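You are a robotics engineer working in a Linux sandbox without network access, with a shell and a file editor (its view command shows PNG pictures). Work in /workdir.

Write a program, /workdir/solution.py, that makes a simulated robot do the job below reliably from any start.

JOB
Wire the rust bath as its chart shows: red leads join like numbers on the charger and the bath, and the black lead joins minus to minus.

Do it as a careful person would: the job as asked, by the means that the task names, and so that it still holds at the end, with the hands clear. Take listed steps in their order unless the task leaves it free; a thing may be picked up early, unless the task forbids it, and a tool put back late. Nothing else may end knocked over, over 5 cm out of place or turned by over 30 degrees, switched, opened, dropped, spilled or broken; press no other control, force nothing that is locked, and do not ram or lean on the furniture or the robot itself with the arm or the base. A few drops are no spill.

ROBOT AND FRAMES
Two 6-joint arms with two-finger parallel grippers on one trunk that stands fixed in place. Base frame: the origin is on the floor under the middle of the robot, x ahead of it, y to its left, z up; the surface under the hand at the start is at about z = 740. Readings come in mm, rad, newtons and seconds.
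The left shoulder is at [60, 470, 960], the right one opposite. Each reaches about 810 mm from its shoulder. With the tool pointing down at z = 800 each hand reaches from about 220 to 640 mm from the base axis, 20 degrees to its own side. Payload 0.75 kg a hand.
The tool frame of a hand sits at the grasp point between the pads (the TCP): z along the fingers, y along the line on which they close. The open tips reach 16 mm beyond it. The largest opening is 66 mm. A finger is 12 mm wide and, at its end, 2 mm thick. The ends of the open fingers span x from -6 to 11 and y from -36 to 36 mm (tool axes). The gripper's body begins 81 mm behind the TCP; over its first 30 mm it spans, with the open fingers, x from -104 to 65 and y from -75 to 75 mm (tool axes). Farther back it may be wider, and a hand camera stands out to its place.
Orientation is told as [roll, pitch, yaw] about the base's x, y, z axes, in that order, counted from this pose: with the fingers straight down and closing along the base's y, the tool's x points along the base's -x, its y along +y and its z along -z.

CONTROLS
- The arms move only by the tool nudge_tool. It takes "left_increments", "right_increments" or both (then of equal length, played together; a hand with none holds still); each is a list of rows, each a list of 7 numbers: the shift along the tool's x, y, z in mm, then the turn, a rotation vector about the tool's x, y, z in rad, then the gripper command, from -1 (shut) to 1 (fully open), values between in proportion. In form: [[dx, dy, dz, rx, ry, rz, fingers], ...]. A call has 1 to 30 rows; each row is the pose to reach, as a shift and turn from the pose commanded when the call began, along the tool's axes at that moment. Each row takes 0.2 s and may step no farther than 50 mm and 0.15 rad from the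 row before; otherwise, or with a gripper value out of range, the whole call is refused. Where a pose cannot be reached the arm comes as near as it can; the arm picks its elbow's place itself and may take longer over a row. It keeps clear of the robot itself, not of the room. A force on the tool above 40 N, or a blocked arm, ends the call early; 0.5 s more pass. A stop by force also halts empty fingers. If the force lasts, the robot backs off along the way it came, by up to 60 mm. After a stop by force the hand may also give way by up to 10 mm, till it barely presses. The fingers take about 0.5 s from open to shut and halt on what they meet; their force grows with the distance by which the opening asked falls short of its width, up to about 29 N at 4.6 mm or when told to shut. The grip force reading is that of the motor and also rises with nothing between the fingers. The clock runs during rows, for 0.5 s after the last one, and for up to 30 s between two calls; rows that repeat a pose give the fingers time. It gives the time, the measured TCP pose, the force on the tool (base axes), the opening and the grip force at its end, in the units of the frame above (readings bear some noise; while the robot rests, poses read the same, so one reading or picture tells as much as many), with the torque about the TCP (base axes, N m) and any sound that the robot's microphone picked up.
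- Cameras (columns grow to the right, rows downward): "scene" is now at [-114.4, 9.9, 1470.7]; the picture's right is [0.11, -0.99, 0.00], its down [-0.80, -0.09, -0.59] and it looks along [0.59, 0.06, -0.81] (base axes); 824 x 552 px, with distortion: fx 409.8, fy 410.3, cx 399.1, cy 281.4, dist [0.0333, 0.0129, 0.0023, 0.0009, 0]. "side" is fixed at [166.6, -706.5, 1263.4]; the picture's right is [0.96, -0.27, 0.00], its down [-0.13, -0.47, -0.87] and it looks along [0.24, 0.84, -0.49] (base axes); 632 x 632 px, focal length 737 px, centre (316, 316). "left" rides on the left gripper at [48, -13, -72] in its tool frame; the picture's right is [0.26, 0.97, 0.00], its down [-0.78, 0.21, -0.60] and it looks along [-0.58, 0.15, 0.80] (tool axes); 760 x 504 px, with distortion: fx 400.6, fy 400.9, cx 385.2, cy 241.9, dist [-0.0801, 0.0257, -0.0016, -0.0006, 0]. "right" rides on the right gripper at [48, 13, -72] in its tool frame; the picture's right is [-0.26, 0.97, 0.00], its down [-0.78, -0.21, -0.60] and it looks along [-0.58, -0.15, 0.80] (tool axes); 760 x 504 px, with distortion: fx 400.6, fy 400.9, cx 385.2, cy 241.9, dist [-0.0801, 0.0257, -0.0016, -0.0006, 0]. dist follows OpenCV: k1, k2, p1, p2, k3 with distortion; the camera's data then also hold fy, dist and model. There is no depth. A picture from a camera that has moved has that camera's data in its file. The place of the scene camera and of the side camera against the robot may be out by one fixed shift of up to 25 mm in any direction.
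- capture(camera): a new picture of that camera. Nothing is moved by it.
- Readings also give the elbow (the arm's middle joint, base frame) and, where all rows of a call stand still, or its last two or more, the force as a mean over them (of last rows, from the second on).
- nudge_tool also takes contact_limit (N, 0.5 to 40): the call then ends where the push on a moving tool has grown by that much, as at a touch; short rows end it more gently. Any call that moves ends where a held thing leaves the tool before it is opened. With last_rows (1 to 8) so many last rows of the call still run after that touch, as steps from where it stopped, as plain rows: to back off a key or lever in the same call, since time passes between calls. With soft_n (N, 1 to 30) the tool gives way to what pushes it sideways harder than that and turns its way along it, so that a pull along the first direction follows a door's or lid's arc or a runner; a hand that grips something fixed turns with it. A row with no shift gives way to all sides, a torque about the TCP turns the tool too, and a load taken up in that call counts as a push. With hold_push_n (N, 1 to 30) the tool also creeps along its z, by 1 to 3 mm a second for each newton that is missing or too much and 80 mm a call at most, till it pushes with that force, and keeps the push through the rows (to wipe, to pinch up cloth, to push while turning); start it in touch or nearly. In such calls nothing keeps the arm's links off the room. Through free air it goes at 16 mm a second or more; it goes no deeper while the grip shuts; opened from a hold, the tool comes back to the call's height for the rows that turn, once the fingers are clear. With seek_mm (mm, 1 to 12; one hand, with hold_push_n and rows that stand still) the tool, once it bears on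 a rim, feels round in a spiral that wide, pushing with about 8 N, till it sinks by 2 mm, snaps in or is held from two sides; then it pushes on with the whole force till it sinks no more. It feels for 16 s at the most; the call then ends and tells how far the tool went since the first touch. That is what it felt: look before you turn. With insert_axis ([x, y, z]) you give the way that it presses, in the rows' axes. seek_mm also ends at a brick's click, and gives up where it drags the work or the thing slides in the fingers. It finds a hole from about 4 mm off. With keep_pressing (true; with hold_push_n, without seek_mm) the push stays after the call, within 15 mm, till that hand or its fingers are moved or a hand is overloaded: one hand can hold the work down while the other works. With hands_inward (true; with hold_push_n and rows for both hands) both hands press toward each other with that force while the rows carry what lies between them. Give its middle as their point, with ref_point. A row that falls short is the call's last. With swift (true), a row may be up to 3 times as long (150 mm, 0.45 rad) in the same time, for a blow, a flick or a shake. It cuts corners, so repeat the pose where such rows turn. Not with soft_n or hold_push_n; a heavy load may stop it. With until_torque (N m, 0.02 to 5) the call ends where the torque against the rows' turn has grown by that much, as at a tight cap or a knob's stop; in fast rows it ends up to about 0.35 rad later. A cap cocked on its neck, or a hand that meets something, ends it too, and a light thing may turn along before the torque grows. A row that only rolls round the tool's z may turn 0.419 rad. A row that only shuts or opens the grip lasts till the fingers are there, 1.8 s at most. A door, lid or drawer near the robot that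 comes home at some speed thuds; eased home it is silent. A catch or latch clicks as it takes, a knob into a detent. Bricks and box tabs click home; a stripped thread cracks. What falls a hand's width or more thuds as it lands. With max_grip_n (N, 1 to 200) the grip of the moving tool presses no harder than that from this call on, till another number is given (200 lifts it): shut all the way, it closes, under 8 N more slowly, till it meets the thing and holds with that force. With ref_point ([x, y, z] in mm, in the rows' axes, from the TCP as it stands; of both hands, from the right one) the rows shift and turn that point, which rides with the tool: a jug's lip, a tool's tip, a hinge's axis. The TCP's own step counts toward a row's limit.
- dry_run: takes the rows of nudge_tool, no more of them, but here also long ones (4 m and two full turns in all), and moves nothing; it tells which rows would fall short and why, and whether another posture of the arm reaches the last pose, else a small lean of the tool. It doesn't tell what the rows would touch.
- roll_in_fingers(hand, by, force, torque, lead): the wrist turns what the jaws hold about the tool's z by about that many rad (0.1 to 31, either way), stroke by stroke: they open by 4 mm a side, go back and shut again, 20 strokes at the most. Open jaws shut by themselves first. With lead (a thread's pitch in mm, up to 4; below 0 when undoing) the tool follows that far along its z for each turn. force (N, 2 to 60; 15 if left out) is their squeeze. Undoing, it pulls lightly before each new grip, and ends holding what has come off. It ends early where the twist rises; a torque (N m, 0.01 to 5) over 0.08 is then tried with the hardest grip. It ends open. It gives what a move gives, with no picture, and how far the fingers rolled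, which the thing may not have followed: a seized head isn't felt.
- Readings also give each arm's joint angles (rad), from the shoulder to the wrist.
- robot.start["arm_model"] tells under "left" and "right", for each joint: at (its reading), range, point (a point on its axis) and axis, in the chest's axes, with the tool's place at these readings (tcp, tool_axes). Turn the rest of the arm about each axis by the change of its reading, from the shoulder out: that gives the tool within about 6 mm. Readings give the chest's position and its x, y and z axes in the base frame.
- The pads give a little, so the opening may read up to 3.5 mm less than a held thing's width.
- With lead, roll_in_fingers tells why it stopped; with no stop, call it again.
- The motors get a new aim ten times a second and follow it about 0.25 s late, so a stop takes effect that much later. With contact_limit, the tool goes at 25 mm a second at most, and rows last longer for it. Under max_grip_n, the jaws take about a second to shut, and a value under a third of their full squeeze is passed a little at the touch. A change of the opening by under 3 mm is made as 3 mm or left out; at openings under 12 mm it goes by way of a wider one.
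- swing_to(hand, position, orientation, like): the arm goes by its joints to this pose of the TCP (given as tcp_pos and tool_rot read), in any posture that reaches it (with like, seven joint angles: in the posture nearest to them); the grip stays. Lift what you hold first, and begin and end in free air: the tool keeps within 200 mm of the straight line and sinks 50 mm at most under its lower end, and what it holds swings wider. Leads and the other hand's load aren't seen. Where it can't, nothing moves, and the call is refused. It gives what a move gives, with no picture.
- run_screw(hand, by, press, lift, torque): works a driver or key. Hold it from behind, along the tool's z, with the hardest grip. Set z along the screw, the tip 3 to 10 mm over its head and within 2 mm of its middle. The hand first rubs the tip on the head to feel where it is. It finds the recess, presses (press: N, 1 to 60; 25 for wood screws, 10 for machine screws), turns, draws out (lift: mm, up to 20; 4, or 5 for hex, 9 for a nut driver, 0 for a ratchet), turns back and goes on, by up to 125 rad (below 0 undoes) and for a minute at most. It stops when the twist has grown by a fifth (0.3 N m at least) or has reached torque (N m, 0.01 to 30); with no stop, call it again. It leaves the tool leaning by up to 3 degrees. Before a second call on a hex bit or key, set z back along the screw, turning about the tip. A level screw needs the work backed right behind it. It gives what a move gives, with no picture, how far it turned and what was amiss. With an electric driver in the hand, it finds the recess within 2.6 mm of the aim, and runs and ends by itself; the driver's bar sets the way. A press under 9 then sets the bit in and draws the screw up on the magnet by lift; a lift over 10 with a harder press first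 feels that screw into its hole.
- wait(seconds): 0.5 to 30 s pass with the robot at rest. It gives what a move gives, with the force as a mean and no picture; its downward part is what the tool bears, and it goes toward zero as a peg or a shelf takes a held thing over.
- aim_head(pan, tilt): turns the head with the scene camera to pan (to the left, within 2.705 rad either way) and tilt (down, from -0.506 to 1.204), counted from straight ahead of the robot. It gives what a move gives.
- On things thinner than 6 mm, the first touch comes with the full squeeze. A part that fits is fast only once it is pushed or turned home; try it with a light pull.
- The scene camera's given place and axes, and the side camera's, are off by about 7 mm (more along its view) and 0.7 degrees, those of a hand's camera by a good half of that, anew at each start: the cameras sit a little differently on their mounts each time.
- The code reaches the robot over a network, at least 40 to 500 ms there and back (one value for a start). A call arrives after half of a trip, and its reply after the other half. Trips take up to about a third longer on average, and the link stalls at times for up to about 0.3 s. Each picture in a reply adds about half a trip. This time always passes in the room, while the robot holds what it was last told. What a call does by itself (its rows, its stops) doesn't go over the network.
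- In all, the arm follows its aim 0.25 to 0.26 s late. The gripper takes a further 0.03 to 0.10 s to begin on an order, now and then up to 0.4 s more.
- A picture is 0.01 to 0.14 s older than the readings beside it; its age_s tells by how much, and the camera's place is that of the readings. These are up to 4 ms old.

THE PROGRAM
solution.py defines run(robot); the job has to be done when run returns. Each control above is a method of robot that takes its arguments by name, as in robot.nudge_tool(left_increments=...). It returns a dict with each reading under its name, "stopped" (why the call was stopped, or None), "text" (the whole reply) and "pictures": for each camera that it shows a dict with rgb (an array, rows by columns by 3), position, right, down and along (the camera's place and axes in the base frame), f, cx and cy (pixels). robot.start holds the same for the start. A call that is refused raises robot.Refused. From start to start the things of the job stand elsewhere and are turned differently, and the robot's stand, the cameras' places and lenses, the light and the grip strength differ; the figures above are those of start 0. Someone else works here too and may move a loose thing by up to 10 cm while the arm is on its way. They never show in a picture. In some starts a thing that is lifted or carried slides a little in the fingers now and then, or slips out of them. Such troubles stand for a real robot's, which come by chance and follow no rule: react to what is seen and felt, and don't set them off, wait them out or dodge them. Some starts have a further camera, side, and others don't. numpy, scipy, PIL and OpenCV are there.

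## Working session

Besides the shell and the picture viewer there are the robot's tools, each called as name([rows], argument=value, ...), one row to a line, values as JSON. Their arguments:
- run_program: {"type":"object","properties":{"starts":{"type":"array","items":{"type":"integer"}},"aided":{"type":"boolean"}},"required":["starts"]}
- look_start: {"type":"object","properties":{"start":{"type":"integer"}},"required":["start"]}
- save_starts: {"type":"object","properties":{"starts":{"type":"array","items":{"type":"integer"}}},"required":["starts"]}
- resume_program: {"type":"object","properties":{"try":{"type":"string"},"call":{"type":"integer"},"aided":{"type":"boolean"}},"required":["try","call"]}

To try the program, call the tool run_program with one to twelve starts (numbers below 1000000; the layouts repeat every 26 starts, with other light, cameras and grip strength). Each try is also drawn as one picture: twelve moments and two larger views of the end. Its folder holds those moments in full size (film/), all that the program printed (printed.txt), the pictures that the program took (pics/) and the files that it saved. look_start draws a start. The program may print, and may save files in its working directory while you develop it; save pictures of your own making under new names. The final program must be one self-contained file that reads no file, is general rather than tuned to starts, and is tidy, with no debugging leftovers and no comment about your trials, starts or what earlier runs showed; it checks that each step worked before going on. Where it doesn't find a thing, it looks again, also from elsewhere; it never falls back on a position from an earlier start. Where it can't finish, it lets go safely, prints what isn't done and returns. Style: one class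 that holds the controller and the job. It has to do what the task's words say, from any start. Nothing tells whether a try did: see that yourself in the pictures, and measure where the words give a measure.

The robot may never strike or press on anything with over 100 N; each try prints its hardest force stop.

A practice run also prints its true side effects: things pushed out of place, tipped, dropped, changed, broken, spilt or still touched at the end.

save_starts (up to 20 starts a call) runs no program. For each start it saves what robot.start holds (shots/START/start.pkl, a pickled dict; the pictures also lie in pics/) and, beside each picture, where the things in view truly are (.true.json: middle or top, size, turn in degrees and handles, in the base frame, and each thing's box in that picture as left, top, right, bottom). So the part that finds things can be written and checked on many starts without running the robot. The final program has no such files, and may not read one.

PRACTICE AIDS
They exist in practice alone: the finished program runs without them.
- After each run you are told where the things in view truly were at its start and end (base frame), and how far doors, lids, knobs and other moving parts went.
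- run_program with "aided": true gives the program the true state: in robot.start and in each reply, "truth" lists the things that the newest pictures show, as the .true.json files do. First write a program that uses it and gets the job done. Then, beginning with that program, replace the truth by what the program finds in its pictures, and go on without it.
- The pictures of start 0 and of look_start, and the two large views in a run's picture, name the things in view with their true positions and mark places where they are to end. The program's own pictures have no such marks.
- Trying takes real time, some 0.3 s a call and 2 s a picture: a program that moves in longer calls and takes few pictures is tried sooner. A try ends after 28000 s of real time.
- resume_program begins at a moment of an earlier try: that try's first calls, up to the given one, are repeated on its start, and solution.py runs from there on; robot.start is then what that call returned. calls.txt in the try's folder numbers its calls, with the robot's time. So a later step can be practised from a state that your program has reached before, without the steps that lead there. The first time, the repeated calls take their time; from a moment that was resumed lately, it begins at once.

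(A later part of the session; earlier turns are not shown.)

```bash
cd /workdir; sed -n 480,946p ctl.py
```

```text
        best = fit_held(own, held.p, held.axis, held.plug.colour)
        if anew or best.ends < 0.7:
            moved = fit_held(own, held.p * [1, 0, 1], unit(held.axis * [1, 0, 1]), held.plug.colour, max(width / 2 - 7.5, 0))
            if anew or moved.ends > best.ends + 0.2:
                best = moved
        seen = best.score > 0.45 and best.ends > 0.3
        if seen:
            held.p, held.axis = best.p, best.axis
        outline = project(own, plug_outline(own.p, held.p, held.axis, held.plug.colour)[:, :3])
        view.hidden |= cv2.fillConvexPoly(np.zeros(view.hidden.shape, np.uint8), cv2.convexHull(outline.round().astype(np.int32)), 1).astype(bool)
        return seen

    def lift(self, p):
        """Lifts the held plug off the table and measures how it sits."""
        hand = self.held.hand
        self.move(hand, p, self.pose(hand)[1], step=25.)
        if not self.gauge(self.look(hand), anew=True):
            raise Mishap("the plug does not sit well in the fingers")

    def sight(self, hand, device, name, *spans):
        """Finds a device in a hand's picture, within the least of these spans (mm) that holds it. Its top is level, which
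        tells how the hand truly stands. Tells whether it saw the device."""
        view = self.look(hand)
        self.gauge(view)
        known = self.belief(hand, device)
        view.p, view.R = view.tcp + known.tilt @ (view.p - view.tcp), known.tilt @ view.R
        upright, fits = turn(UP * device.heading), []
        for span, lift in [(span, 0) for span in spans] + [(spans[-1], lift * min(1, spans[-1] / 15)) for lift in (7, -7)]:
            spread = np.repeat([10, .06], 3) * min(1, span / 25)
            fits.append(find_device(view, device, known.p + lift * UP, upright, span, 0.15 * (span > 20), spread, min(6., 1 + span / 5), view.tcp))
            if fits[-1].score > 0.45:
                break
        found = max(fits, key=lambda fit: fit.score)
        if found.score < 0.3 and found.discs[name] < 14:
            return False
        wrong = upright @ found.R.T
        device.seen_by[hand] = Bag(p=view.tcp + wrong @ (found.p - view.tcp), tilt=wrong @ known.tilt)
        return True

    def belief(self, hand, device):
        """Where a device stands by a hand's readings, and the turn that takes the read axes of its tool to the true ones."""
        return device.seen_by.get(hand) or Bag(p=device.p + self.offset[hand], tilt=np.eye(3))

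    # ---------------------------------------------------------------- handling

    def take(self, hand, plug, to_insert):
        _, style = self.best_grasp(hand, plug, to_insert)
        plug.tried.append((hand, style))
        q, R, width = self.grasp(plug.p + self.offset[hand], plug.axis, *style)
        self.grip[hand] = 66.
        self.move(hand, q + UP * 150 - 30 * level(heading_of(q - self.shoulder[hand])), R)
        self.move(hand, q + UP * 90 + 30 * (style[0] - self.SLANT) * flat(R[:, 0]), R)
        seen = self.spot(hand, plug)
        self.grip[hand] = width
        for height in (40, 17, 17, 17):
            q, R, _ = self.grasp(seen.p, flat(seen.axis), *style)
            if self.ease(hand, q, R) < -0.2:
                raise Mishap("the plug lies turned out of reach")
            self.move(hand, q + UP * height, R, within=2.)
            view = self.look(hand)
            fits = lying_plugs(view, seen.p[2], allowed=lambda spots: np.linalg.norm(spots - seen.p, axis=1) < 30)
            fits = [fit for fit in fits if fit.colour == plug.colour and np.linalg.norm(fit.p - seen.p) < 18 and fit.axis @ seen.axis > 0.7]
            seen = max(fits + [fit_resting(view, seen.p, seen.axis, plug.colour, 6.)], key=lambda fit: fit.edges)
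            if seen.edges < 0.45:
                raise Mishap("the plug is no longer under the hand")
            q, R, _ = self.grasp(seen.p, flat(seen.axis), *style)
            if height < 20 and np.linalg.norm((q - self.pose(hand)[0])[:2]) < 2.5:
                break
        for other in SIDES:
            if other == hand or not self.offset[other].any():
                self.offset[other] = (seen.p - plug.p) * [1, 1, 0]
        plug.stirred = plug.mate.stirred = True
        if self.lower(hand, q, R, 6) > 11:
            raise Mishap("the fingers do not get down to the plug")
        self.creep(hand, *self.pose(hand), free=False)
        q, R = self.pose(hand)
        p, axis = R.T @ (seen.p - q), R.T @ seen.axis
        rise = min(13.3 - p[2] - (3 - p[0]) * axis[2] / axis[0], 3)
        if to_insert and style[0] > self.SLANT and rise > 0.7:
            self.creep(hand, q + rise * UP, R)
        self.set_grip(hand, 0.)
        if not 11 < self.width(hand) < 17:
            self.set_grip(hand, 32.)
            raise Mishap("the fingers did not close on the plug")
        q, R = self.pose(hand)
        self.held = Bag(hand=hand, plug=plug, p=R.T @ (seen.p - q) * [1, 0, 1], axis=unit(axis * [1, 0, 1]), style=style, stands=None, home=False)
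        self.lift(q + UP * 85 - 15 * flat(seen.axis))
        plug.tried = []

    def hover(self, p, axis, style, height):
        """Brings the held plug so high over a spot of the table. Returns the pose in which it would lie there."""
        hand = self.held.hand
        q, R, _ = self.grasp(p + self.offset[hand], axis, *style)
        here = self.pose(hand)[0]
        if here[2] > q[2] + 120:
            self.move(hand, np.r_[q[:2] - 30 * unit(q[:2] - self.shoulder[hand][:2]), min(here[2], 930)], R)
        self.move(hand, q + UP * 70 - 20 * axis, R)
        self.move(hand, q + UP * height, R, within=4.)
        return q, R

    def lay(self, p, axis, doubt):
        held, hand = self.held, self.held.hand
        q, R = self.hover(p, axis, (held.style[0], 0, held.style[2]), doubt + 13)
        self.lower(hand, q, R, doubt)
        held.plug.p, held.plug.axis = p, axis
        held.plug.laid.append((p, axis))
        self.held = None
        self.set_grip(hand, 30.)
        self.move(hand, self.pose(hand)[0] + UP * 60, R)

    def sits_well(self, leeway=1.):
        """Whether the held plug has the slant, and the place along its own axis, for plugging."""
        slant = np.arctan2(self.held.axis[0], self.held.axis[2])
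        along = self.held.p @ [np.sin(self.SLANT), 0, np.cos(self.SLANT)]
        return abs(slant - self.SLANT) < 0.17 * leeway and abs(along - 11.5) < 5.5 * leeway

    def trim(self):
        """Brings the held plug into its place for plugging. Pressed flat on the table in a light grip, it turns between the
        pads till the fingertips meet the table; what is then still amiss is put right by taking it anew."""
        held, hand = self.held, self.held.hand
        for _ in range(3):
            if self.sits_well():
                return
            held.style = (self.SLANT, 0, False)
            _, p, axis = self.better_place(held.plug, None, {hand: (1, held.style)})
            held.plug.laid.append((p, axis))
            q, R = self.hover(p, axis, held.style, 28)
            self.set_grip(hand, 0., 5.)
            self.lower(hand, q, R, 11)
            for again in range(3):
                if again:
                    self.set_grip(hand, 21.)
                    held.axis = unit(held.axis + 2 * R.T @ axis)
                    self.gauge(self.look(hand), anew=True)
                    miss, start = R @ (held.p - self.SEAT), self.pose(hand)[0]
                    self.move(hand, start + (miss @ axis) * axis + np.clip(miss[2] + 0.5, 1, 4) * UP, R, within=1.5)
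                    held.p = held.p - R.T @ (self.pose(hand)[0] - start)
                    self.set_grip(hand, 0., 5.)
                self.bear(hand, R, 5.)
                self.creep(hand, *self.pose(hand), free=False)
                held.axis = unit(held.axis + 2 * R.T @ axis)
                if self.gauge(self.look(hand), anew=True) and self.sits_well(0.75):
                    break
            self.set_grip(hand, 0.)
            self.lift(self.pose(hand)[0] + UP * 70)
        if not self.sits_well():
            raise Mishap("the plug does not take its slant")

    def rake(self, plug):
        """Draws a plug out with the fingertips from where it lies too close to something to be gripped."""
        ways = []
        for heading in heading_of(plug.axis) + np.array([1.1, 1.57, 2.04, -1.1, -1.57, -2.04]):
            out = -level(heading)
            gain, far = max((min(0.5, max(self.best_grasp(hand, plug, False, (plug.p + far * out, plug.axis))[0] for hand in SIDES)) - far / 400, far)
                            for far in (20, 35, 50, 70))
            if gain <= 0:
                continue
            for hand in SIDES:
                for lean, beyond in zip(*grid((0.15, 0.3, 0.45, 0.6), (16, 11, 6))):
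                    R = tool_axes(heading, lean)
                    grasp = -beyond * out - 7 * UP - R @ CORNER
                    ease = min(self.ease(hand, plug.p + self.offset[hand] + grasp + more, R) for more in (0, far * out, 60 * (out + UP)))
                    merit = min(1, ease, (self.room(hand, plug.p + grasp, R, 12, plug) + 1) / 5)
                    ways.append((merit * (gain + beyond / 16 - 0.4 * lean + 0.2 * abs(np.cross(out, plug.axis)[2])), hand, grasp, R, out, far + beyond - 7))
        merit, hand, grasp, R, out, far = max(ways, key=lambda way: way[0], default=(0,) * 6)
        if merit <= 0:
            raise Mishap("the plug is out of the hands' reach")
        for height in (130, 60):
            self.move(hand, plug.p + self.offset[hand] + grasp + 60 * out + height * UP, R, within=8.)
        q = self.spot(hand, plug).p * [1, 1, 0] + plug.p[2] * UP + grasp
        self.grip[hand] = 12.
        self.move(hand, q + 26 * UP, R, within=2.)
        q = q + (self.lower(hand, q, R, 12) + 1) * UP
        plug.stirred = True
        for part in np.linspace(0, far, int(far / 12) + 2)[1:]:
            self.creep(hand, q + part * out, R)
        self.move(hand, q + far * out + 70 * UP, R)
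        plug.p, plug.tried = plug.p + (far - 7) * out, []

    def aim(self, device, name, heading, *offsets):
        """The pose to ask of the holding hand so that the pin truly stands at these offsets from a socket."""
        known = self.belief(self.held.hand, device)
        p, R = self.plugging_pose(self.held.hand, self.socket(device, name) + known.p - device.p, heading, self.held, *offsets)
        return p, known.tilt.T @ R

    def approach(self, device, name, heading):
        """Brings the pin close to a socket by sight, and starts again from further off where it loses sight of it."""
        hand = self.held.hand
        lookouts = self.LOOKOUTS.copy()
        while lookouts[0, 0] < 170 and self.ease(hand, *self.aim(device, name, heading, *lookouts[0])) < 0.4:
            lookouts[0] += (12, 0, -2, -0.02)
        p, R = self.aim(device, name, heading, *lookouts[0])
        before = [p + [-back, 0, -10] for back in (40, 20)]
        self.move(hand, next((q for q in before if self.ease(hand, q, R) > 0.3), p), R)
        for again in range(3):
            for offsets, within, spans in zip(lookouts, (12., 5., 2.5), ((110,), (18, 30), (6, 15))):
                self.move(hand, *self.aim(device, name, heading, *(offsets + again * np.array([12, -4, 3, 0]))), within=within)
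                if not self.sight(hand, device, name, *spans):
                    break
            else:
                return
            device.seen_by.pop(hand, None)
        raise Mishap(f"the {hand} hand does not see the {device.name}")

    def alight(self, device, name, heading, aside, drift=np.zeros(3)):
        """Sets the pin down lightly, so far beside a socket, allowing for the drift of the arm. Returns the pose aimed at."""
        hand = self.held.hand
        p, R = self.aim(device, name, heading, 0, aside)
        if self.pose(hand)[0][2] < p[2] + 5:
            self.creep(hand, np.r_[self.pose(hand)[0][:2], p[2] + 9], R)
        self.move(hand, p - drift + 9 * UP, R, within=2.5)
        self.lower(hand, p - drift, R, 2)
        return p, R

    def sweep(self, device, name, heading, way):
        """Sets the pin down beside a socket and runs it round, one way (1) or the other (-1), to push any cord clear."""
        hand = self.held.hand
        self.bear(hand, self.alight(device, name, heading, 7.5)[1], 3.5)
        for angle in way * np.radians(np.arange(0, 406, 45)):
            p, R = self.aim(device, name, heading, 10.5 * np.sin(angle), 10.5 * np.cos(angle))
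            self.creep(hand, np.r_[p[:2], max(self.pose(hand)[0][2], p[2] - 2)], R, free=False, push=1.5)
        self.bear(hand, R, 3.5)

    def sound(self, device, name):
        """With the pin pressed on a device's top, learns how far it is from the camera, which a picture tells only roughly."""
        held, hand = self.held, self.held.hand
        self.sight(hand, device, name, 2, 6)
        (p, R), known = self.pose(hand), self.belief(hand, device)
        ball, R = held.p + (TIP - PIN) * held.axis, known.tilt @ R
        ray = unit(ball - self.mount[hand].p)
        held.p = held.p + ray * np.clip((known.p[2] + PIN - (p + R @ ball)[2]) / (R @ ray)[2], -6, 6)

    def press(self, top):
        """Pushes the held plug down ever harder from where its pin has come to rest, twisting it to and fro once it is in the
        hole, and easing off if the hand wanders; top is the hand's height with the pin's tip at the rim. Returns the depth."""
        hand, tip, force = self.held.hand, self.held.p + TIP * self.held.axis, 5.
        p, R = self.pose(hand)
        line, depth = p + R @ tip, top - p[2]
        for side in (1, -1) * 12:
            (p, Q), home = self.pose(hand), self.held.home
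            at = p + Q @ tip
            line = at if depth < 5 else line
            Q = turn(UP * 0.07 * side * (depth > 5 and not home)) @ R
            self.creep(hand, np.r_[line[:2], at[2]] - Q @ tip, Q, free=False, push=force)
            p, Q = self.pose(hand)
            before, depth = depth, top - p[2]
            force += 2.5 * (depth < before + 1.5 and not self.held.home)
            if depth > 8:
                self.held.stands = (np.r_[(line - R @ tip)[:2], top - 11.5], R)
            if (home or force > (21 if depth > 3.5 else 10) or np.linalg.norm(self.last[hand + "_force"]) > 34
                    or np.linalg.norm((p + Q @ tip - line)[:2]) > 6 or depth > 19):
                break
        self.creep(hand, *self.pose(hand), free=False)
        return depth

    def shove(self):
        """Pushes a plug that stands in its socket home with the fingertips on its shoulder, for it would slide between the pads."""
        held, hand = self.held, self.held.hand
        p, R = held.stands
        self.set_grip(hand, 22.)
        self.move(hand, p + R @ (held.p - BODY * held.axis - CORNER) + 5.5 * UP, R, within=1.5)
        self.set_grip(hand, 0., 5.)
        line = self.pose(hand)[0]
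        for push in (4, 8, 8, 14, 20, 25, 29, 32):
            if not held.home and np.linalg.norm(self.last[hand + "_force"]) < 34:
                self.creep(hand, np.r_[line[:2], self.pose(hand)[0][2]], R, free=False, push=push)
        self.creep(hand, *self.pose(hand), free=False)

    def pull_out(self):
        """Lifts the held plug off a device, twisting it out of the socket if need be."""
        held, hand = self.held, self.held.hand
        if held.stands:
            self.set_grip(hand, 22.)
            self.move(hand, *held.stands, within=1.5)
            held.stands = None
            self.set_grip(hand, 0.)
        start, R = self.pose(hand)
        for i, pull in enumerate(range(2, 28, 3)):
            Q = turn(UP * 0.07 * (-1) ** i) @ R
            self.creep(hand, np.r_[start[:2], self.pose(hand)[0][2] + 4] + (R - Q) @ held.p, Q, free=False, push=-pull)
            if self.pose(hand)[0][2] > start[2] + 18:
                break
        self.creep(hand, self.pose(hand)[0], R, free=False)
        held.home = False

    def find_hole(self, device, name, heading):
        """Sets the pin on a socket and presses it in, learning from each miss."""
        hand, drift = self.held.hand, np.zeros(3)
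        for _ in range(3):
            self.sound(device, name)
            p, _ = self.alight(device, name, heading, 0, drift)
            drift = drift + 0.6 * np.clip(self.pose(hand)[0] - p, -2.5, 2.5) * [1, 1, 0]
            if self.press(p[2]) > 3.5:
                return

    def insert(self, device, name):
        held, hand = self.held, self.held.hand
        _, heading = self.best_heading(hand, device, name)
        self.approach(device, name, heading)
        for way in (1, -1, 1):
            self.sweep(device, name, heading, way)
            self.find_hole(device, name, heading)
            if held.stands and not held.home:
                self.shove()
            if held.home:
                break
            self.pull_out()
            self.gauge(self.look(hand), anew=True)
        else:
            raise Mishap("the plug does not go home")
        self.held = None
        held.plug.socket, device.filled[name] = (device, name), held.plug
        self.set_grip(hand, 26.)
        p, R = self.pose(hand)
        self.move(hand, p - 28 * level(heading) + 16 * UP, R)
        self.move(hand, p - 70 * level(heading) + 90 * UP, R)

    # ---------------------------------------------------------------- the job

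    def free_places(self, plug, anchor):
        """Spots and directions on the table where a plug may be laid, with their costs, the best first; anchor is the socket
        of the lead's other end."""
        busy = np.maximum(cord_map(self.scene, RED), cord_map(self.scene, DARK)) > 0.7
        busy &= box_distance(CELLS, plug.p - 4 * plug.axis, heading_of(plug.axis), [40, 16, 99]) > 0
        gap = CELL * cv2.distanceTransform((~busy).astype(np.uint8), cv2.DIST_L2, 5)
        solid = np.min([box_distance(CELLS, device.p, device.heading, [*device.half, 200]) for device in self.devices], 0)
        spots = CELLS[::3, ::3][(self.table & (gap > 5) & (solid > 14))[::3, ::3]] * [1, 1, 0] + LYING * UP
        spots = spots[self.open_table(self.scene.p, spots, 14)]
        index, heading = grid(np.arange(len(spots)), np.radians(np.arange(0, 360, 12)))
        spots, axes = spots[index], np.c_[np.cos(heading), np.sin(heading), 0 * heading]
        cost = np.linalg.norm(spots - plug.p, axis=1) / 250 + 0.7 * (1 - axes @ plug.axis)
        for s, t, need in ((-20, 0, 7), (-10, 0, 11), (0, 0, 11), (10, 0, 11), (20, 0, 5), (28, 0, 5), (2, 16, 7), (2, -16, 7)):
            cells = cell_of(spots + s * axes + t * np.cross(UP, axes))
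            cost += 0.6 * np.maximum(1 - gap[cells] / need, 0) + 9 * (solid[cells] < need + 2)
        rear = spots - 24 * axes
        for p, axis in plug.laid:
            cost += 0.7 * np.exp(-np.linalg.norm(spots - p, axis=1) / 30 - 2 * (1 - axes @ axis))
        if anchor is not None:
            span = np.linalg.norm((rear - anchor)[:, :2], axis=1)
            cost += np.maximum(span - SLACK, 0) / 50 + 9 * (span > SLACK + 70)
        if plug.mate.socket is None:
            cost += np.maximum(np.linalg.norm(rear - plug.mate.p, axis=1) - (CORD - 30), 0) / 70
        return [(spots[i], axes[i], cost[i]) for i in np.argsort(cost)[:6000]]

    def better_place(self, plug, taker, ways, anchor=None):
        """One of the hands in ways (each with its best grasp), and a place to which it can move a plug so that the hand
        named taker, if any, can take it for plugging, even if the cord turns it somewhat."""
        best = (np.inf,)
        for p, axis, cost in self.free_places(plug, self.socket(*plug.mate.socket) if plug.mate.socket else anchor):
            if cost > best[0]:
                break
            for hand, (own, (slant, _, flip)) in ways.items():
                merit = self.grasp_merit(hand, plug, p, axis, (slant, 0, flip)) if own > 0 else 0
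                if taker and merit > 0.2:
                    merit = min(merit + 0.3, max(self.sure_merit(taker, plug, p, axis, slant, 0.4) for slant in (UPRIGHT, 1.25)))
                if merit > 0.2:
                    best = min(best, (cost + 1.5 * (1 - merit) + 1 - own, hand, p, axis), key=lambda way: way[0])
        if len(best) == 1:
            raise Mishap("there is no way to move the plug to a better place")
        return best[1:]

    def graspable(self, plug):
        return max(self.best_grasp(hand, plug, False)[0] for hand in SIDES) > 0.05

    def shift(self, plug, taker, anchor=None):
        if not self.graspable(plug):
            return self.rake(plug)
        hand, p, axis = self.better_place(plug, taker, {hand: self.best_grasp(hand, plug, False) for hand in SIDES}, anchor)
        self.take(hand, plug, False)
        self.lay(p, axis, 12)

    def put_back(self):
        """After a mishap, lays down the plug that a hand still holds."""
        held, hand = self.held, self.held.hand
        start, R = self.pose(hand)
        if start[2] < 940:
            self.pull_out()
            self.move(hand, np.r_[start[:2] - 30 * unit(start[:2] - self.shoulder[hand][:2]), min(start[2] + 90, 970)], R)
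        self.lay(*self.better_place(held.plug, hand, {hand: (1, held.style)})[1:], 28)

    def way(self, plug, device, name):
        """The cost of putting a plug into a socket, the hand that does it, and whether it can take the plug as it lies."""
        ways = []
        for hand in SIDES:
            reach = self.best_heading(hand, device, name)[0]
            take = self.best_grasp(hand, plug, True)[0]
            ways.append(((1 - reach) * 2 + 50 * (reach <= 0.1) + (1 - take if take > 0.15 else 3), hand, take > 0.15))
        return min(ways)

    def whole_leads(self, name):
        """The plugs of the known leads that are not yet spoken for and have the colour for these sockets."""
        return [plug for plug in self.plugs if plug.colour == (DARK if name == "minus" else RED)
                and plug.mate and not any(end is plug or end is plug.mate for end in self.leads.values())]

    def choose_plug(self, device, name):
        """The plug for a socket. Like-named sockets get the farthest loose lead of their colour, and each its nearer end."""
        if name not in self.leads:
            if not self.whole_leads(name):
                self.search(np.array([200, self.devices[0].p[1] + 130, LYING]), lambda: self.whole_leads(name))
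            self.leads[name] = max(self.whole_leads(name), key=lambda plug: plug.p[0] + plug.mate.p[0])
        ends = [plug for plug in (self.leads[name], self.leads[name].mate) if plug.socket is None]
        return max(ends, key=lambda plug: plug.p[1] if device is self.devices[0] else -plug.p[1])

    def dragged_well(self, plug, socket):
        """Whether a plug stays clear of the devices when its other end drags it toward a socket."""
        away = (plug.p - socket) * [1, 1, 0]
        pull = np.linalg.norm(away) - TRAIL
        return pull < 25 or all(box_distance(plug.p - pull * unit(away), device.p, device.heading, [*device.half, 200]) > 27 for device in self.devices)

    def advance(self, device, name):
        """Takes the next step toward filling a socket: plugs its plug in, or lays one end of its lead ready."""
        plug = self.choose_plug(device, name)
        if not plug.seen:
            plug.stirred = True
            self.search(plug.p, lambda: plug.seen)
        mate, socket = plug.mate, self.socket(device, name)
        _, hand, ready = self.way(plug, device, name)
        if not ready:
            self.shift(plug, hand)
        elif mate.seen and len(mate.tried + mate.laid) < 2 and not self.dragged_well(mate, socket):
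            self.shift(mate, self.way(mate, self.devices[device is self.devices[0]], name)[1], socket)
        else:
            self.take(hand, plug, True)
            self.trim()
            self.insert(device, name)

    def recover(self):
        """Leaves both hands empty."""
        for _ in range(2):
            try:
                if self.held:
                    self.put_back()
            except Mishap as mishap:
                print(mishap)
        self.held = None
        for hand in SIDES:
            if self.grip[hand] < 20:
                try:
                    self.set_grip(hand, 30.)
                except Mishap as mishap:
                    print(mishap)

    def empty_sockets(self):
        return [(device, name) for device, names in zip(self.devices, (self.CHARGER_ORDER, self.BATH_ORDER)) for name in names
                if name not in device.filled]

    def run(self):
        steps = Counter()
        while steps["mishaps"] < 40:
            try:
                self.survey()
                due = [(device, name) for device, name in self.empty_sockets() if steps[device.name, name] < 10]
                if not due:
                    break
                device, name = due[0]
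                steps[device.name, name] += 1
                self.advance(device, name)
            except Mishap as mishap:
                print(f"mishap: {mishap}")
                steps["mishaps"] += 1
                self.recover()
        empty = ", ".join(f"{name} of the {device.name}" for device, name in self.empty_sockets())
        print(f"not wired: {empty}" if empty else "all five leads are plugged in")


def run(robot):
    Wiring(robot).run()
```

```bash
cd /workdir; cat vis.py
```

```text
from collections import Counter
from types import SimpleNamespace as Bag
import cv2
import numpy as np
from scipy.optimize import linear_sum_assignment
from scipy.sparse import coo_matrix
from scipy.sparse.csgraph import dijkstra
from scipy.spatial.transform import Rotation

UP = np.array([0., 0., 1.])
RED, GOLD, DARK, GREEN, BLUE, WHITE = range(6)


def unit(v):
    v = np.asarray(v, float)
    return v / np.maximum(np.linalg.norm(v, axis=-1, keepdims=True), 1e-9)


def flat(v):
    return unit(v * np.array([1, 1, 0]))


def turn(v):
    return Rotation.from_rotvec(v).as_matrix()


def turn_of(R):
    return Rotation.from_matrix(R).as_rotvec()


def ramp(v, low, high):
    return np.clip((v - low) / (high - low), 0, 1)


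def make_view(pic):
    """A picture with its camera, its edge channels and its colour classes."""
    u, _, vt = np.linalg.svd(np.stack([pic["right"], pic["down"], pic["along"]], 1))
    rgb = cv2.GaussianBlur(pic["rgb"].astype(np.float32), (0, 0), 0.6)
    few = rgb[::4, ::4].reshape(-1, 3) + 1
    tint = few / few.mean(1, keepdims=True)
    neutral = (np.abs(tint - 1).max(1) < 0.12) & (few.mean(1) > 85)
    bright = 170.
    if neutral.sum() > 200:
        rgb /= np.median(tint[neutral], 0).astype(np.float32)
        bright = np.median(few[neutral].mean(1))
    r, g, b = cv2.split(rgb)
    grey = (r + g + b) / 3
    red = ramp((r - np.maximum(g, b)) / (r + 30), 0.24, 0.42)
    gold = ramp((g - b) / (g + 30), 0.07, 0.2) * (1 - red)
    blue = ramp((b - r) / (b + 30), 0.08, 0.2)
    pale = 1 - np.maximum(np.maximum(red, gold), blue)
    return Bag(rgb=pic["rgb"], p=np.array(pic["position"], float), R=u @ vt, hidden=np.zeros(r.shape, bool),
               f=np.array([pic["f"], pic.get("fy", pic["f"])]), c=np.array([pic["cx"], pic["cy"]]),
               dist=np.array(pic.get("dist", np.zeros(5)), float),
               edge=np.stack([r - g, 1.5 * (g - b), -110 * np.log(grey + 15), g, 1.5 * (b - r), np.minimum(g, r)]),
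               hue=np.stack([220 * (r - g) / (r + g + 20), 330 * (g - b) / (g + b + 20), -110 * np.log(grey + 15)]),
               paint=np.stack([red, gold, ramp(grey / bright, 0.66, 0.5) * pale, 0 * red, blue,
                               ramp(grey / bright, 0.6, 0.85) * pale]))


def project(view, points):
    q = (np.asarray(points, float) - view.p) @ view.R
    depth = np.maximum(q[..., 2], 1e-3)
    x, y = np.clip(q[..., 0] / depth, -2, 2), np.clip(q[..., 1] / depth, -2, 2)
    k1, k2, p1, p2, k3 = view.dist
    r2 = x * x + y * y
    k = 1 + r2 * (k1 + r2 * (k2 + r2 * k3))
    return view.c + view.f * np.stack([x * k + 2 * p1 * x * y + p2 * (r2 + 2 * x * x),
                                       y * k + p1 * (r2 + 2 * y * y) + 2 * p2 * x * y], -1)


def rays(view, pixels):
    K = np.array([[view.f[0], 0, view.c[0]], [0, view.f[1], view.c[1]], [0, 0, 1]])
    n = cv2.undistortPoints(np.asarray(pixels, float).reshape(-1, 1, 2), K, view.dist)[:, 0]
    return np.c_[n, np.ones(len(n))] @ view.R.T


def on_level(view, pixels, z):
    r = rays(view, pixels)
    return view.p + r * (z - view.p[2]) / np.minimum(r[:, 2:], -1e-3)


def inside(view, px, rim=1):
    h, w = view.rgb.shape[:2]
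    return (px[..., 0] >= rim) & (px[..., 0] < w - 1 - rim) & (px[..., 1] >= rim) & (px[..., 1] < h - 1 - rim)


def in_sight(view, px, rim=2):
    h, w = view.hidden.shape
    return inside(view, px, rim) & ~view.hidden[np.clip(px[..., 1], 0, h - 1).astype(int), np.clip(px[..., 0], 0, w - 1).astype(int)]


def grid(*ranges):
    return [g.ravel() for g in np.meshgrid(*ranges)]


def sample(stack, layer, px):
    x = np.clip(px[..., 0], 0, stack.shape[2] - 1.001)
    y = np.clip(px[..., 1], 0, stack.shape[1] - 1.001)
    i, j = y.astype(int), x.astype(int)
    x, y = x - j, y - i
    return ((stack[layer, i, j] * (1 - x) + stack[layer, i, j + 1] * x) * (1 - y)
            + (stack[layer, i + 1, j] * (1 - x) + stack[layer, i + 1, j + 1] * x) * y)


def find_edges(view, outline, reach):
    """For each outline point, the nearest place along its normal where its channel falls."""
    points, along, layer = outline[:, :3], outline[:, 3:6], outline[:, 6].astype(int)
    px = project(view, points)
    t = unit(project(view, points + 0.05 * along) - px)
    normal = np.stack([-t[:, 1], t[:, 0]], 1)
    steps = np.arange(-reach - 1.5, reach + 1.6, 0.5)
    line = px[:, None] + normal[:, None] * steps[:, None]
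    profile = sum(sample(view.edge, layer[:, None], line + k * t[:, None]) for k in (-1, 0, 1)) / 3
    fall = profile[:, :-4] - profile[:, 4:]
    steps = steps[2:-2]
    peak = (fall[:, 1:-1] >= fall[:, :-2]) & (fall[:, 1:-1] >= fall[:, 2:]) & in_sight(view, line[:, 3:-3])
    merit = np.where(peak, np.sqrt(np.maximum(fall[:, 1:-1], 0)) * (1 - 0.4 * (steps[1:-1] / reach) ** 2), 0)
    k, n = merit.argmax(1) + 1, np.arange(len(px))
    a, b, c = fall[n, k - 1], fall[n, k], fall[n, k + 1]
    offset = steps[k] + 0.25 * np.clip((a - c) / np.minimum(a - 2 * b + c, -1e-6), -1, 1)
    return px + normal * offset[:, None], normal, ramp(b, 8, 28) * (merit.max(1) > 0)


def edge_support(view, outline, shifts, turns, gap):
    """For each of several poses of an outline, the share of it that has an edge within gap pixels."""
    points = outline[:, :3] @ turns.transpose(0, 2, 1) + shifts[:, None]
    px = project(view, points)
    t = unit(project(view, points + 0.05 * outline[:, 3:6] @ turns.transpose(0, 2, 1)) - px)
    normal = gap * np.stack([-t[..., 1], t[..., 0]], -1)
    layer = outline[:, 6].astype(int)
    fall = sample(view.edge, layer, px - normal) - sample(view.edge, layer, px + normal)
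    return (np.sqrt(ramp(fall, 5, 120)) * in_sight(view, px)).mean(1)


def fit_outline(view, outline_of, spread, reaches, start=None):
    """Fits the parameters of an outline to the picture; spread is their prior deviation about zero."""
    spread = np.asarray(spread, float)
    x = np.zeros(len(spread)) if start is None else np.array(start, float)
    for reach in reaches:
        outline = outline_of(x)
        found, normal, trust = find_edges(view, outline, reach)
        px = project(view, outline[:, :3])
        miss = ((found - px) * normal).sum(1)
        J = np.stack([((project(view, outline_of(x + d)[:, :3]) - px) * normal).sum(1) * 100
                      for d in np.diag(spread / 100)], 1)
        step = np.zeros(len(x))
        for scale in (reach / 2, reach / 3, reach / 4, reach / 5):
            w = trust / (1 + ((miss - J @ step) / max(scale, 0.6)) ** 2) ** 2
            info = J.T @ (J * w[:, None]) + np.eye(len(x))
            step = np.linalg.solve(info, J.T @ (w * miss) - x / spread)
        x = x + step * spread
    left = miss - J @ step
    return Bag(x=x, good=trust * (np.abs(left) < 1.3), shown=in_sight(view, px, 3), px=px, miss=left, found=found,
               cov=np.linalg.inv(info) * np.outer(spread, spread))


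def circle(x, y, radius, layer, n):
    a = np.arange(n) * 2 * np.pi / n
    return np.c_[x + radius * np.cos(a), y + radius * np.sin(a), 0 * a, -np.sin(a), np.cos(a), 0 * a, np.full(n, layer)]


def placed(outline, p, R):
    return np.c_[outline[:, :3] @ R.T + p, outline[:, 3:6] @ R.T, outline[:, 6]]


def strip(a, b, n, layer):
    a, b = np.asarray(a, float), np.asarray(b, float)
    at = a + (b - a) * (np.arange(n)[:, None] + 0.5) / n
    return np.c_[at, np.tile(unit(b - a), (n, 1)), np.full(n, layer)]


def finger_outline(width):
    """The edges of both fingers that the hand's camera sees, in tool axes."""
    parts = []
    for side in (1, -1):
        at = np.array([(14.3, 15.1, -15), (8.5, 2.5, 14), (8, 0, 15), (-1.3, 0, 15), (-2, 0.1, 14), (-14.2, 3.5, -20)])
        at = (at + [0, width / 2, 0]) * [1, side, 1]
        part = np.vstack([strip(at[0], at[1], 14, DARK), strip(at[2], at[3], 5, DARK), strip(at[4], at[5], 14, DARK)])
        part[:, 3:6] *= side
        parts.append(part)
    return np.vstack(parts)


def finger_mask(view, p, R, width, sides=(1, -1)):
    mask = np.zeros(view.rgb.shape[:2], np.uint8)
    tip = [(8.3, 0, 15), (8.3, 2, 15), (-1.6, 0, 15), (-25, 6.5, -50), (16, 19, -24), (14.3, 3, -15), (23, 6, -45), (0, 22, -50)]
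    root = [(16, 19, -24), (25, 23, -38), (27, 23, -50), (23, 6, -45), (-25, 6.5, -50), (-25, 25, -65), (20, 40, -62), (20, 4, -62)]
    for side in sides:
        for part in (tip, root):
            px = project(view, p + ((np.array(part) + [0, width / 2, 0]) * [1, side, 1]) @ R.T)
            cv2.fillConvexPoly(mask, cv2.convexHull(px.round().astype(np.int32)), 1)
    return cv2.dilate(mask, np.ones((3, 3), np.uint8)).astype(bool)


BODY, TIP, PIN = 14.5, 30.5, 1.85
ENDS = slice(-17, None)


def plug_outline(eye, centre, axis, colour):
    """The silhouette of a banana plug seen from eye; centre is the middle of its body, axis points to the pin.

    The sides come first, then the ENDS of the body and of the pin."""
    half, body, pin, tip = BODY, 7.5, PIN, TIP
    across = unit(np.cross(centre - eye, axis))
    away = np.cross(axis, across)
    range_ = (centre - eye) @ away
    parts = []
    for s0, r0, s1, r1, n, layer in ((1.5 - half, body, half - 1.5, body, 12, colour), (half + 3, pin, tip - 2, pin, 8, GOLD),
                                     (-22.5, 3.1, -half - 3, 3.95, 5, colour)):
        for side in (1, -1):
            lean = r0 / range_
            out = side * across * np.sqrt(1 - lean ** 2) - away * lean
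            ends = [centre + s0 * axis + r0 * out, centre + s1 * axis + r1 * out]
            parts.append(strip(*ends[::side], n, layer))
    for s, r, end, angles, layer in ((half, body, 1, (-.95, -.75, -.55, .55, .75, .95), colour), (-half, body, -1, (-1.1, -.9, .9, 1.1), colour)):
        a = np.array(angles)[:, None]
        rim = away * -np.sign((centre + s * axis - eye) @ axis) * end
        at = centre + s * axis + r * (np.sin(a) * across + np.cos(a) * rim)
        parts.append(np.c_[at, -end * (np.cos(a) * across - np.sin(a) * rim), np.full(len(a), layer)])
    a = np.linspace(-0.9, 0.9, 7)[:, None]
    ball = centre + (tip - pin) * axis
    ahead = np.cross(across, unit(ball - eye))
    parts.append(np.c_[ball + pin * (np.sin(a) * across + np.cos(a) * ahead), np.sin(a) * ahead - np.cos(a) * across, np.full(7, GOLD)])
    return np.vstack(parts)


def plug_score(view, centres, axes, colour):
    """How well plugs at these poses agree with the colours of the picture, from 0 to 1."""
    across = unit(np.cross(centres - view.p, axes))
    pad = 2 * np.linalg.norm(centres[0] - view.p) / view.f[0]
    groups = (([(s, t) for s in (-10, -5, 0, 5, 10) for t in (-4, 0, 4)], colour, 1, 0),
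              ([(-18, 0), (-21, 0)], colour, 1, 0.3),
              ([(20, 0), (23, 0), (26, 0)], GOLD, 1, 0.4),
              ([(s, t * (10.5 + pad)) for s in (-9, 0, 9) for t in (-1, 1)], colour, 0, 0),
              ([(s, t * (6 + pad)) for s in (17 + pad, 25, -20 - pad) for t in (-1, 1)] + [(25, 0), (34, 0)], colour, 0, 0),
              ([(24, -5 - pad), (24, 5 + pad), (35 + pad, 0)], GOLD, 0, 0.6))
    score = 1.0
    for spots, layer, wanted, floor in groups:
        s, t = np.array(spots, float).T
        px = project(view, centres[:, None] + s[:, None] * axes[:, None] + t[:, None] * across[:, None])
        match = np.where(in_sight(view, px), 1 - np.abs(sample(view.paint, layer, px) - wanted), 0.2 if wanted else 0.8)
        score = score * (floor + (1 - floor) * match.mean(1))
    return score


def fit_lying(view, p, axis, colour, lift):
    """Sharpens the pose of a lying plug on its outline; its height may be out by lift."""
    grain = np.linalg.norm(p - view.p) / view.f[0]
    yaw, ahead, aside = grid(np.radians(np.arange(-12, 13, 3)), np.arange(-4, 4.1), np.arange(-4.2, 4.3, 0.7))
    shifts = p + ahead[:, None] * flat(axis) + aside[:, None] * np.cross(UP, flat(axis))
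    turns = turn(yaw[:, None] * UP)
    best = edge_support(view, placed(plug_outline(view.p, p, axis, colour), -p, np.eye(3)), shifts, turns, max(1.3, 0.8 / grain)).argmax()
    p, axis = shifts[best], turns[best] @ axis

    def pose(x):
        return p + x[:3], unit(axis + x[3] * np.cross(UP, axis) + x[4] * UP)

    fit = fit_outline(view, lambda x: plug_outline(view.p, *pose(x), colour), [4, 4, lift, .15, 0.02 * lift + 0.02], [max(2., 1.3 / grain), 2, 2, 2])
    p, axis = pose(fit.x)
    return Bag(p=p, axis=axis, colour=colour, fit=fit, paint=plug_score(view, p[None], axis[None], colour)[0],
               edges=fit.good.sum() / (0.7 * fit.shown.sum() + 0.3 * len(fit.good)))


def fit_resting(view, p, axis, colour, lift):
    """Like fit_lying, but a plug that is seen from close by may also lie tilted across a cord."""
    best = fit_lying(view, p, flat(axis), colour, lift)
    if np.linalg.norm(p - view.p) < 260 and 0.3 < best.edges < 0.8:
        sight = (view.p - p) / (view.p - p)[2]
        tilted = [fit_lying(view, p + rise * sight, unit(flat(axis) + tilt * UP), colour, lift) for tilt in (-0.4, 0.4) for rise in (0, 7)]
        best = max([best] + [fit for fit in tilted if fit.edges > best.edges + 0.1], key=lambda fit: fit.edges)
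    return best


def lying_plugs(view, z=747.5, lift=6., allowed=lambda spots: True):
    """The plugs that lie level at height z."""
    yaw, ahead, aside = grid(np.radians(np.arange(0, 360, 8)), np.arange(-9, 10, 3), (-2, 0, 2))
    axes = np.c_[np.cos(yaw), np.sin(yaw), 0 * yaw]
    shifts = ahead[:, None] * axes + aside[:, None] * np.cross(UP, axes)
    plugs = []
    for colour in (RED, DARK):
        depth = cv2.distanceTransform(((view.paint[colour] > 0.5) & ~view.hidden).astype(np.uint8), cv2.DIST_L2, 5)
        rows, columns = np.nonzero((depth >= cv2.dilate(depth, np.ones((5, 5), np.uint8))) & (depth > 1.5))
        if not len(rows):
            continue
        spots = on_level(view, np.c_[columns, rows], z)
        radius = depth[rows, columns] * ((spots - view.p) @ view.R[:, 2]) / view.f[0]
        keep = (radius > 4) & (radius < 14) & (np.abs(spots[:, 0] - 450) < 300) & (np.abs(spots[:, 1]) < 600) & allowed(spots)
        tried = np.zeros((0, 3))
        for spot in spots[keep][np.argsort(-radius[keep])]:
            if (np.linalg.norm(tried - spot, axis=1) < 7).any():
                continue
            tried = np.vstack([tried, spot])
            score = plug_score(view, spot + shifts, axes, colour)
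            if score.max() > 0.25:
                best = (score > 0.9 * score.max()) & (axes @ axes[score.argmax()] > 0)
                plugs.append(fit_resting(view, spot + shifts[best].mean(0), axes[best].mean(0), colour, lift))
    plugs.sort(key=lambda plug: -plug.edges * plug.paint ** 0.5)
    return [a for i, a in enumerate(plugs) if all(np.linalg.norm(a.p - b.p) > 14 for b in plugs[:i])]


CELL = 2.5
CELLS = np.stack(np.meshgrid(np.arange(160, 680, CELL), np.arange(-480, 560, CELL), [742.], indexing="ij"), -1)[:, :, 0]


def cell_of(points):
    at = np.round((points[..., :2] - CELLS[0, 0, :2]) / CELL).astype(int)
    return np.clip(at[..., 0], 0, CELLS.shape[0] - 1), np.clip(at[..., 1], 0, CELLS.shape[1] - 1)


def cord_map(view, colour):
    """How much each cell of the table looks like a cord or a plug of this colour, from 0 to 1."""
    tone = sample(view.edge, colour, project(view, CELLS)).astype(np.float32)
    return ramp(cv2.morphologyEx(tone, cv2.MORPH_TOPHAT, np.ones((11, 11), np.uint8)), 12, 40)


def cord_lengths(view, ends, colour):
    """The lengths of the ways between cord ends on the table, where bare table counts many times over."""
    toll = 21 - 20 * cord_map(view, colour)
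    index = np.arange(toll.size).reshape(toll.shape)
    links = [(index[:-1], index[1:], 1), (index[:, :-1], index[:, 1:], 1), (index[:-1, :-1], index[1:, 1:], 1.41), (index[:-1, 1:], index[1:, :-1], 1.41)]
    a, b = (np.concatenate([link[i].ravel() for link in links]) for i in (0, 1))
    steps = np.concatenate([np.full(link[0].size, link[2] * CELL) for link in links])
    graph = coo_matrix((steps * (toll.ravel()[a] + toll.ravel()[b]) / 2, (a, b)), (toll.size, toll.size))
    nodes = index[cell_of(ends)]
    return dijkstra(graph, directed=False, indices=nodes)[:, nodes]
```

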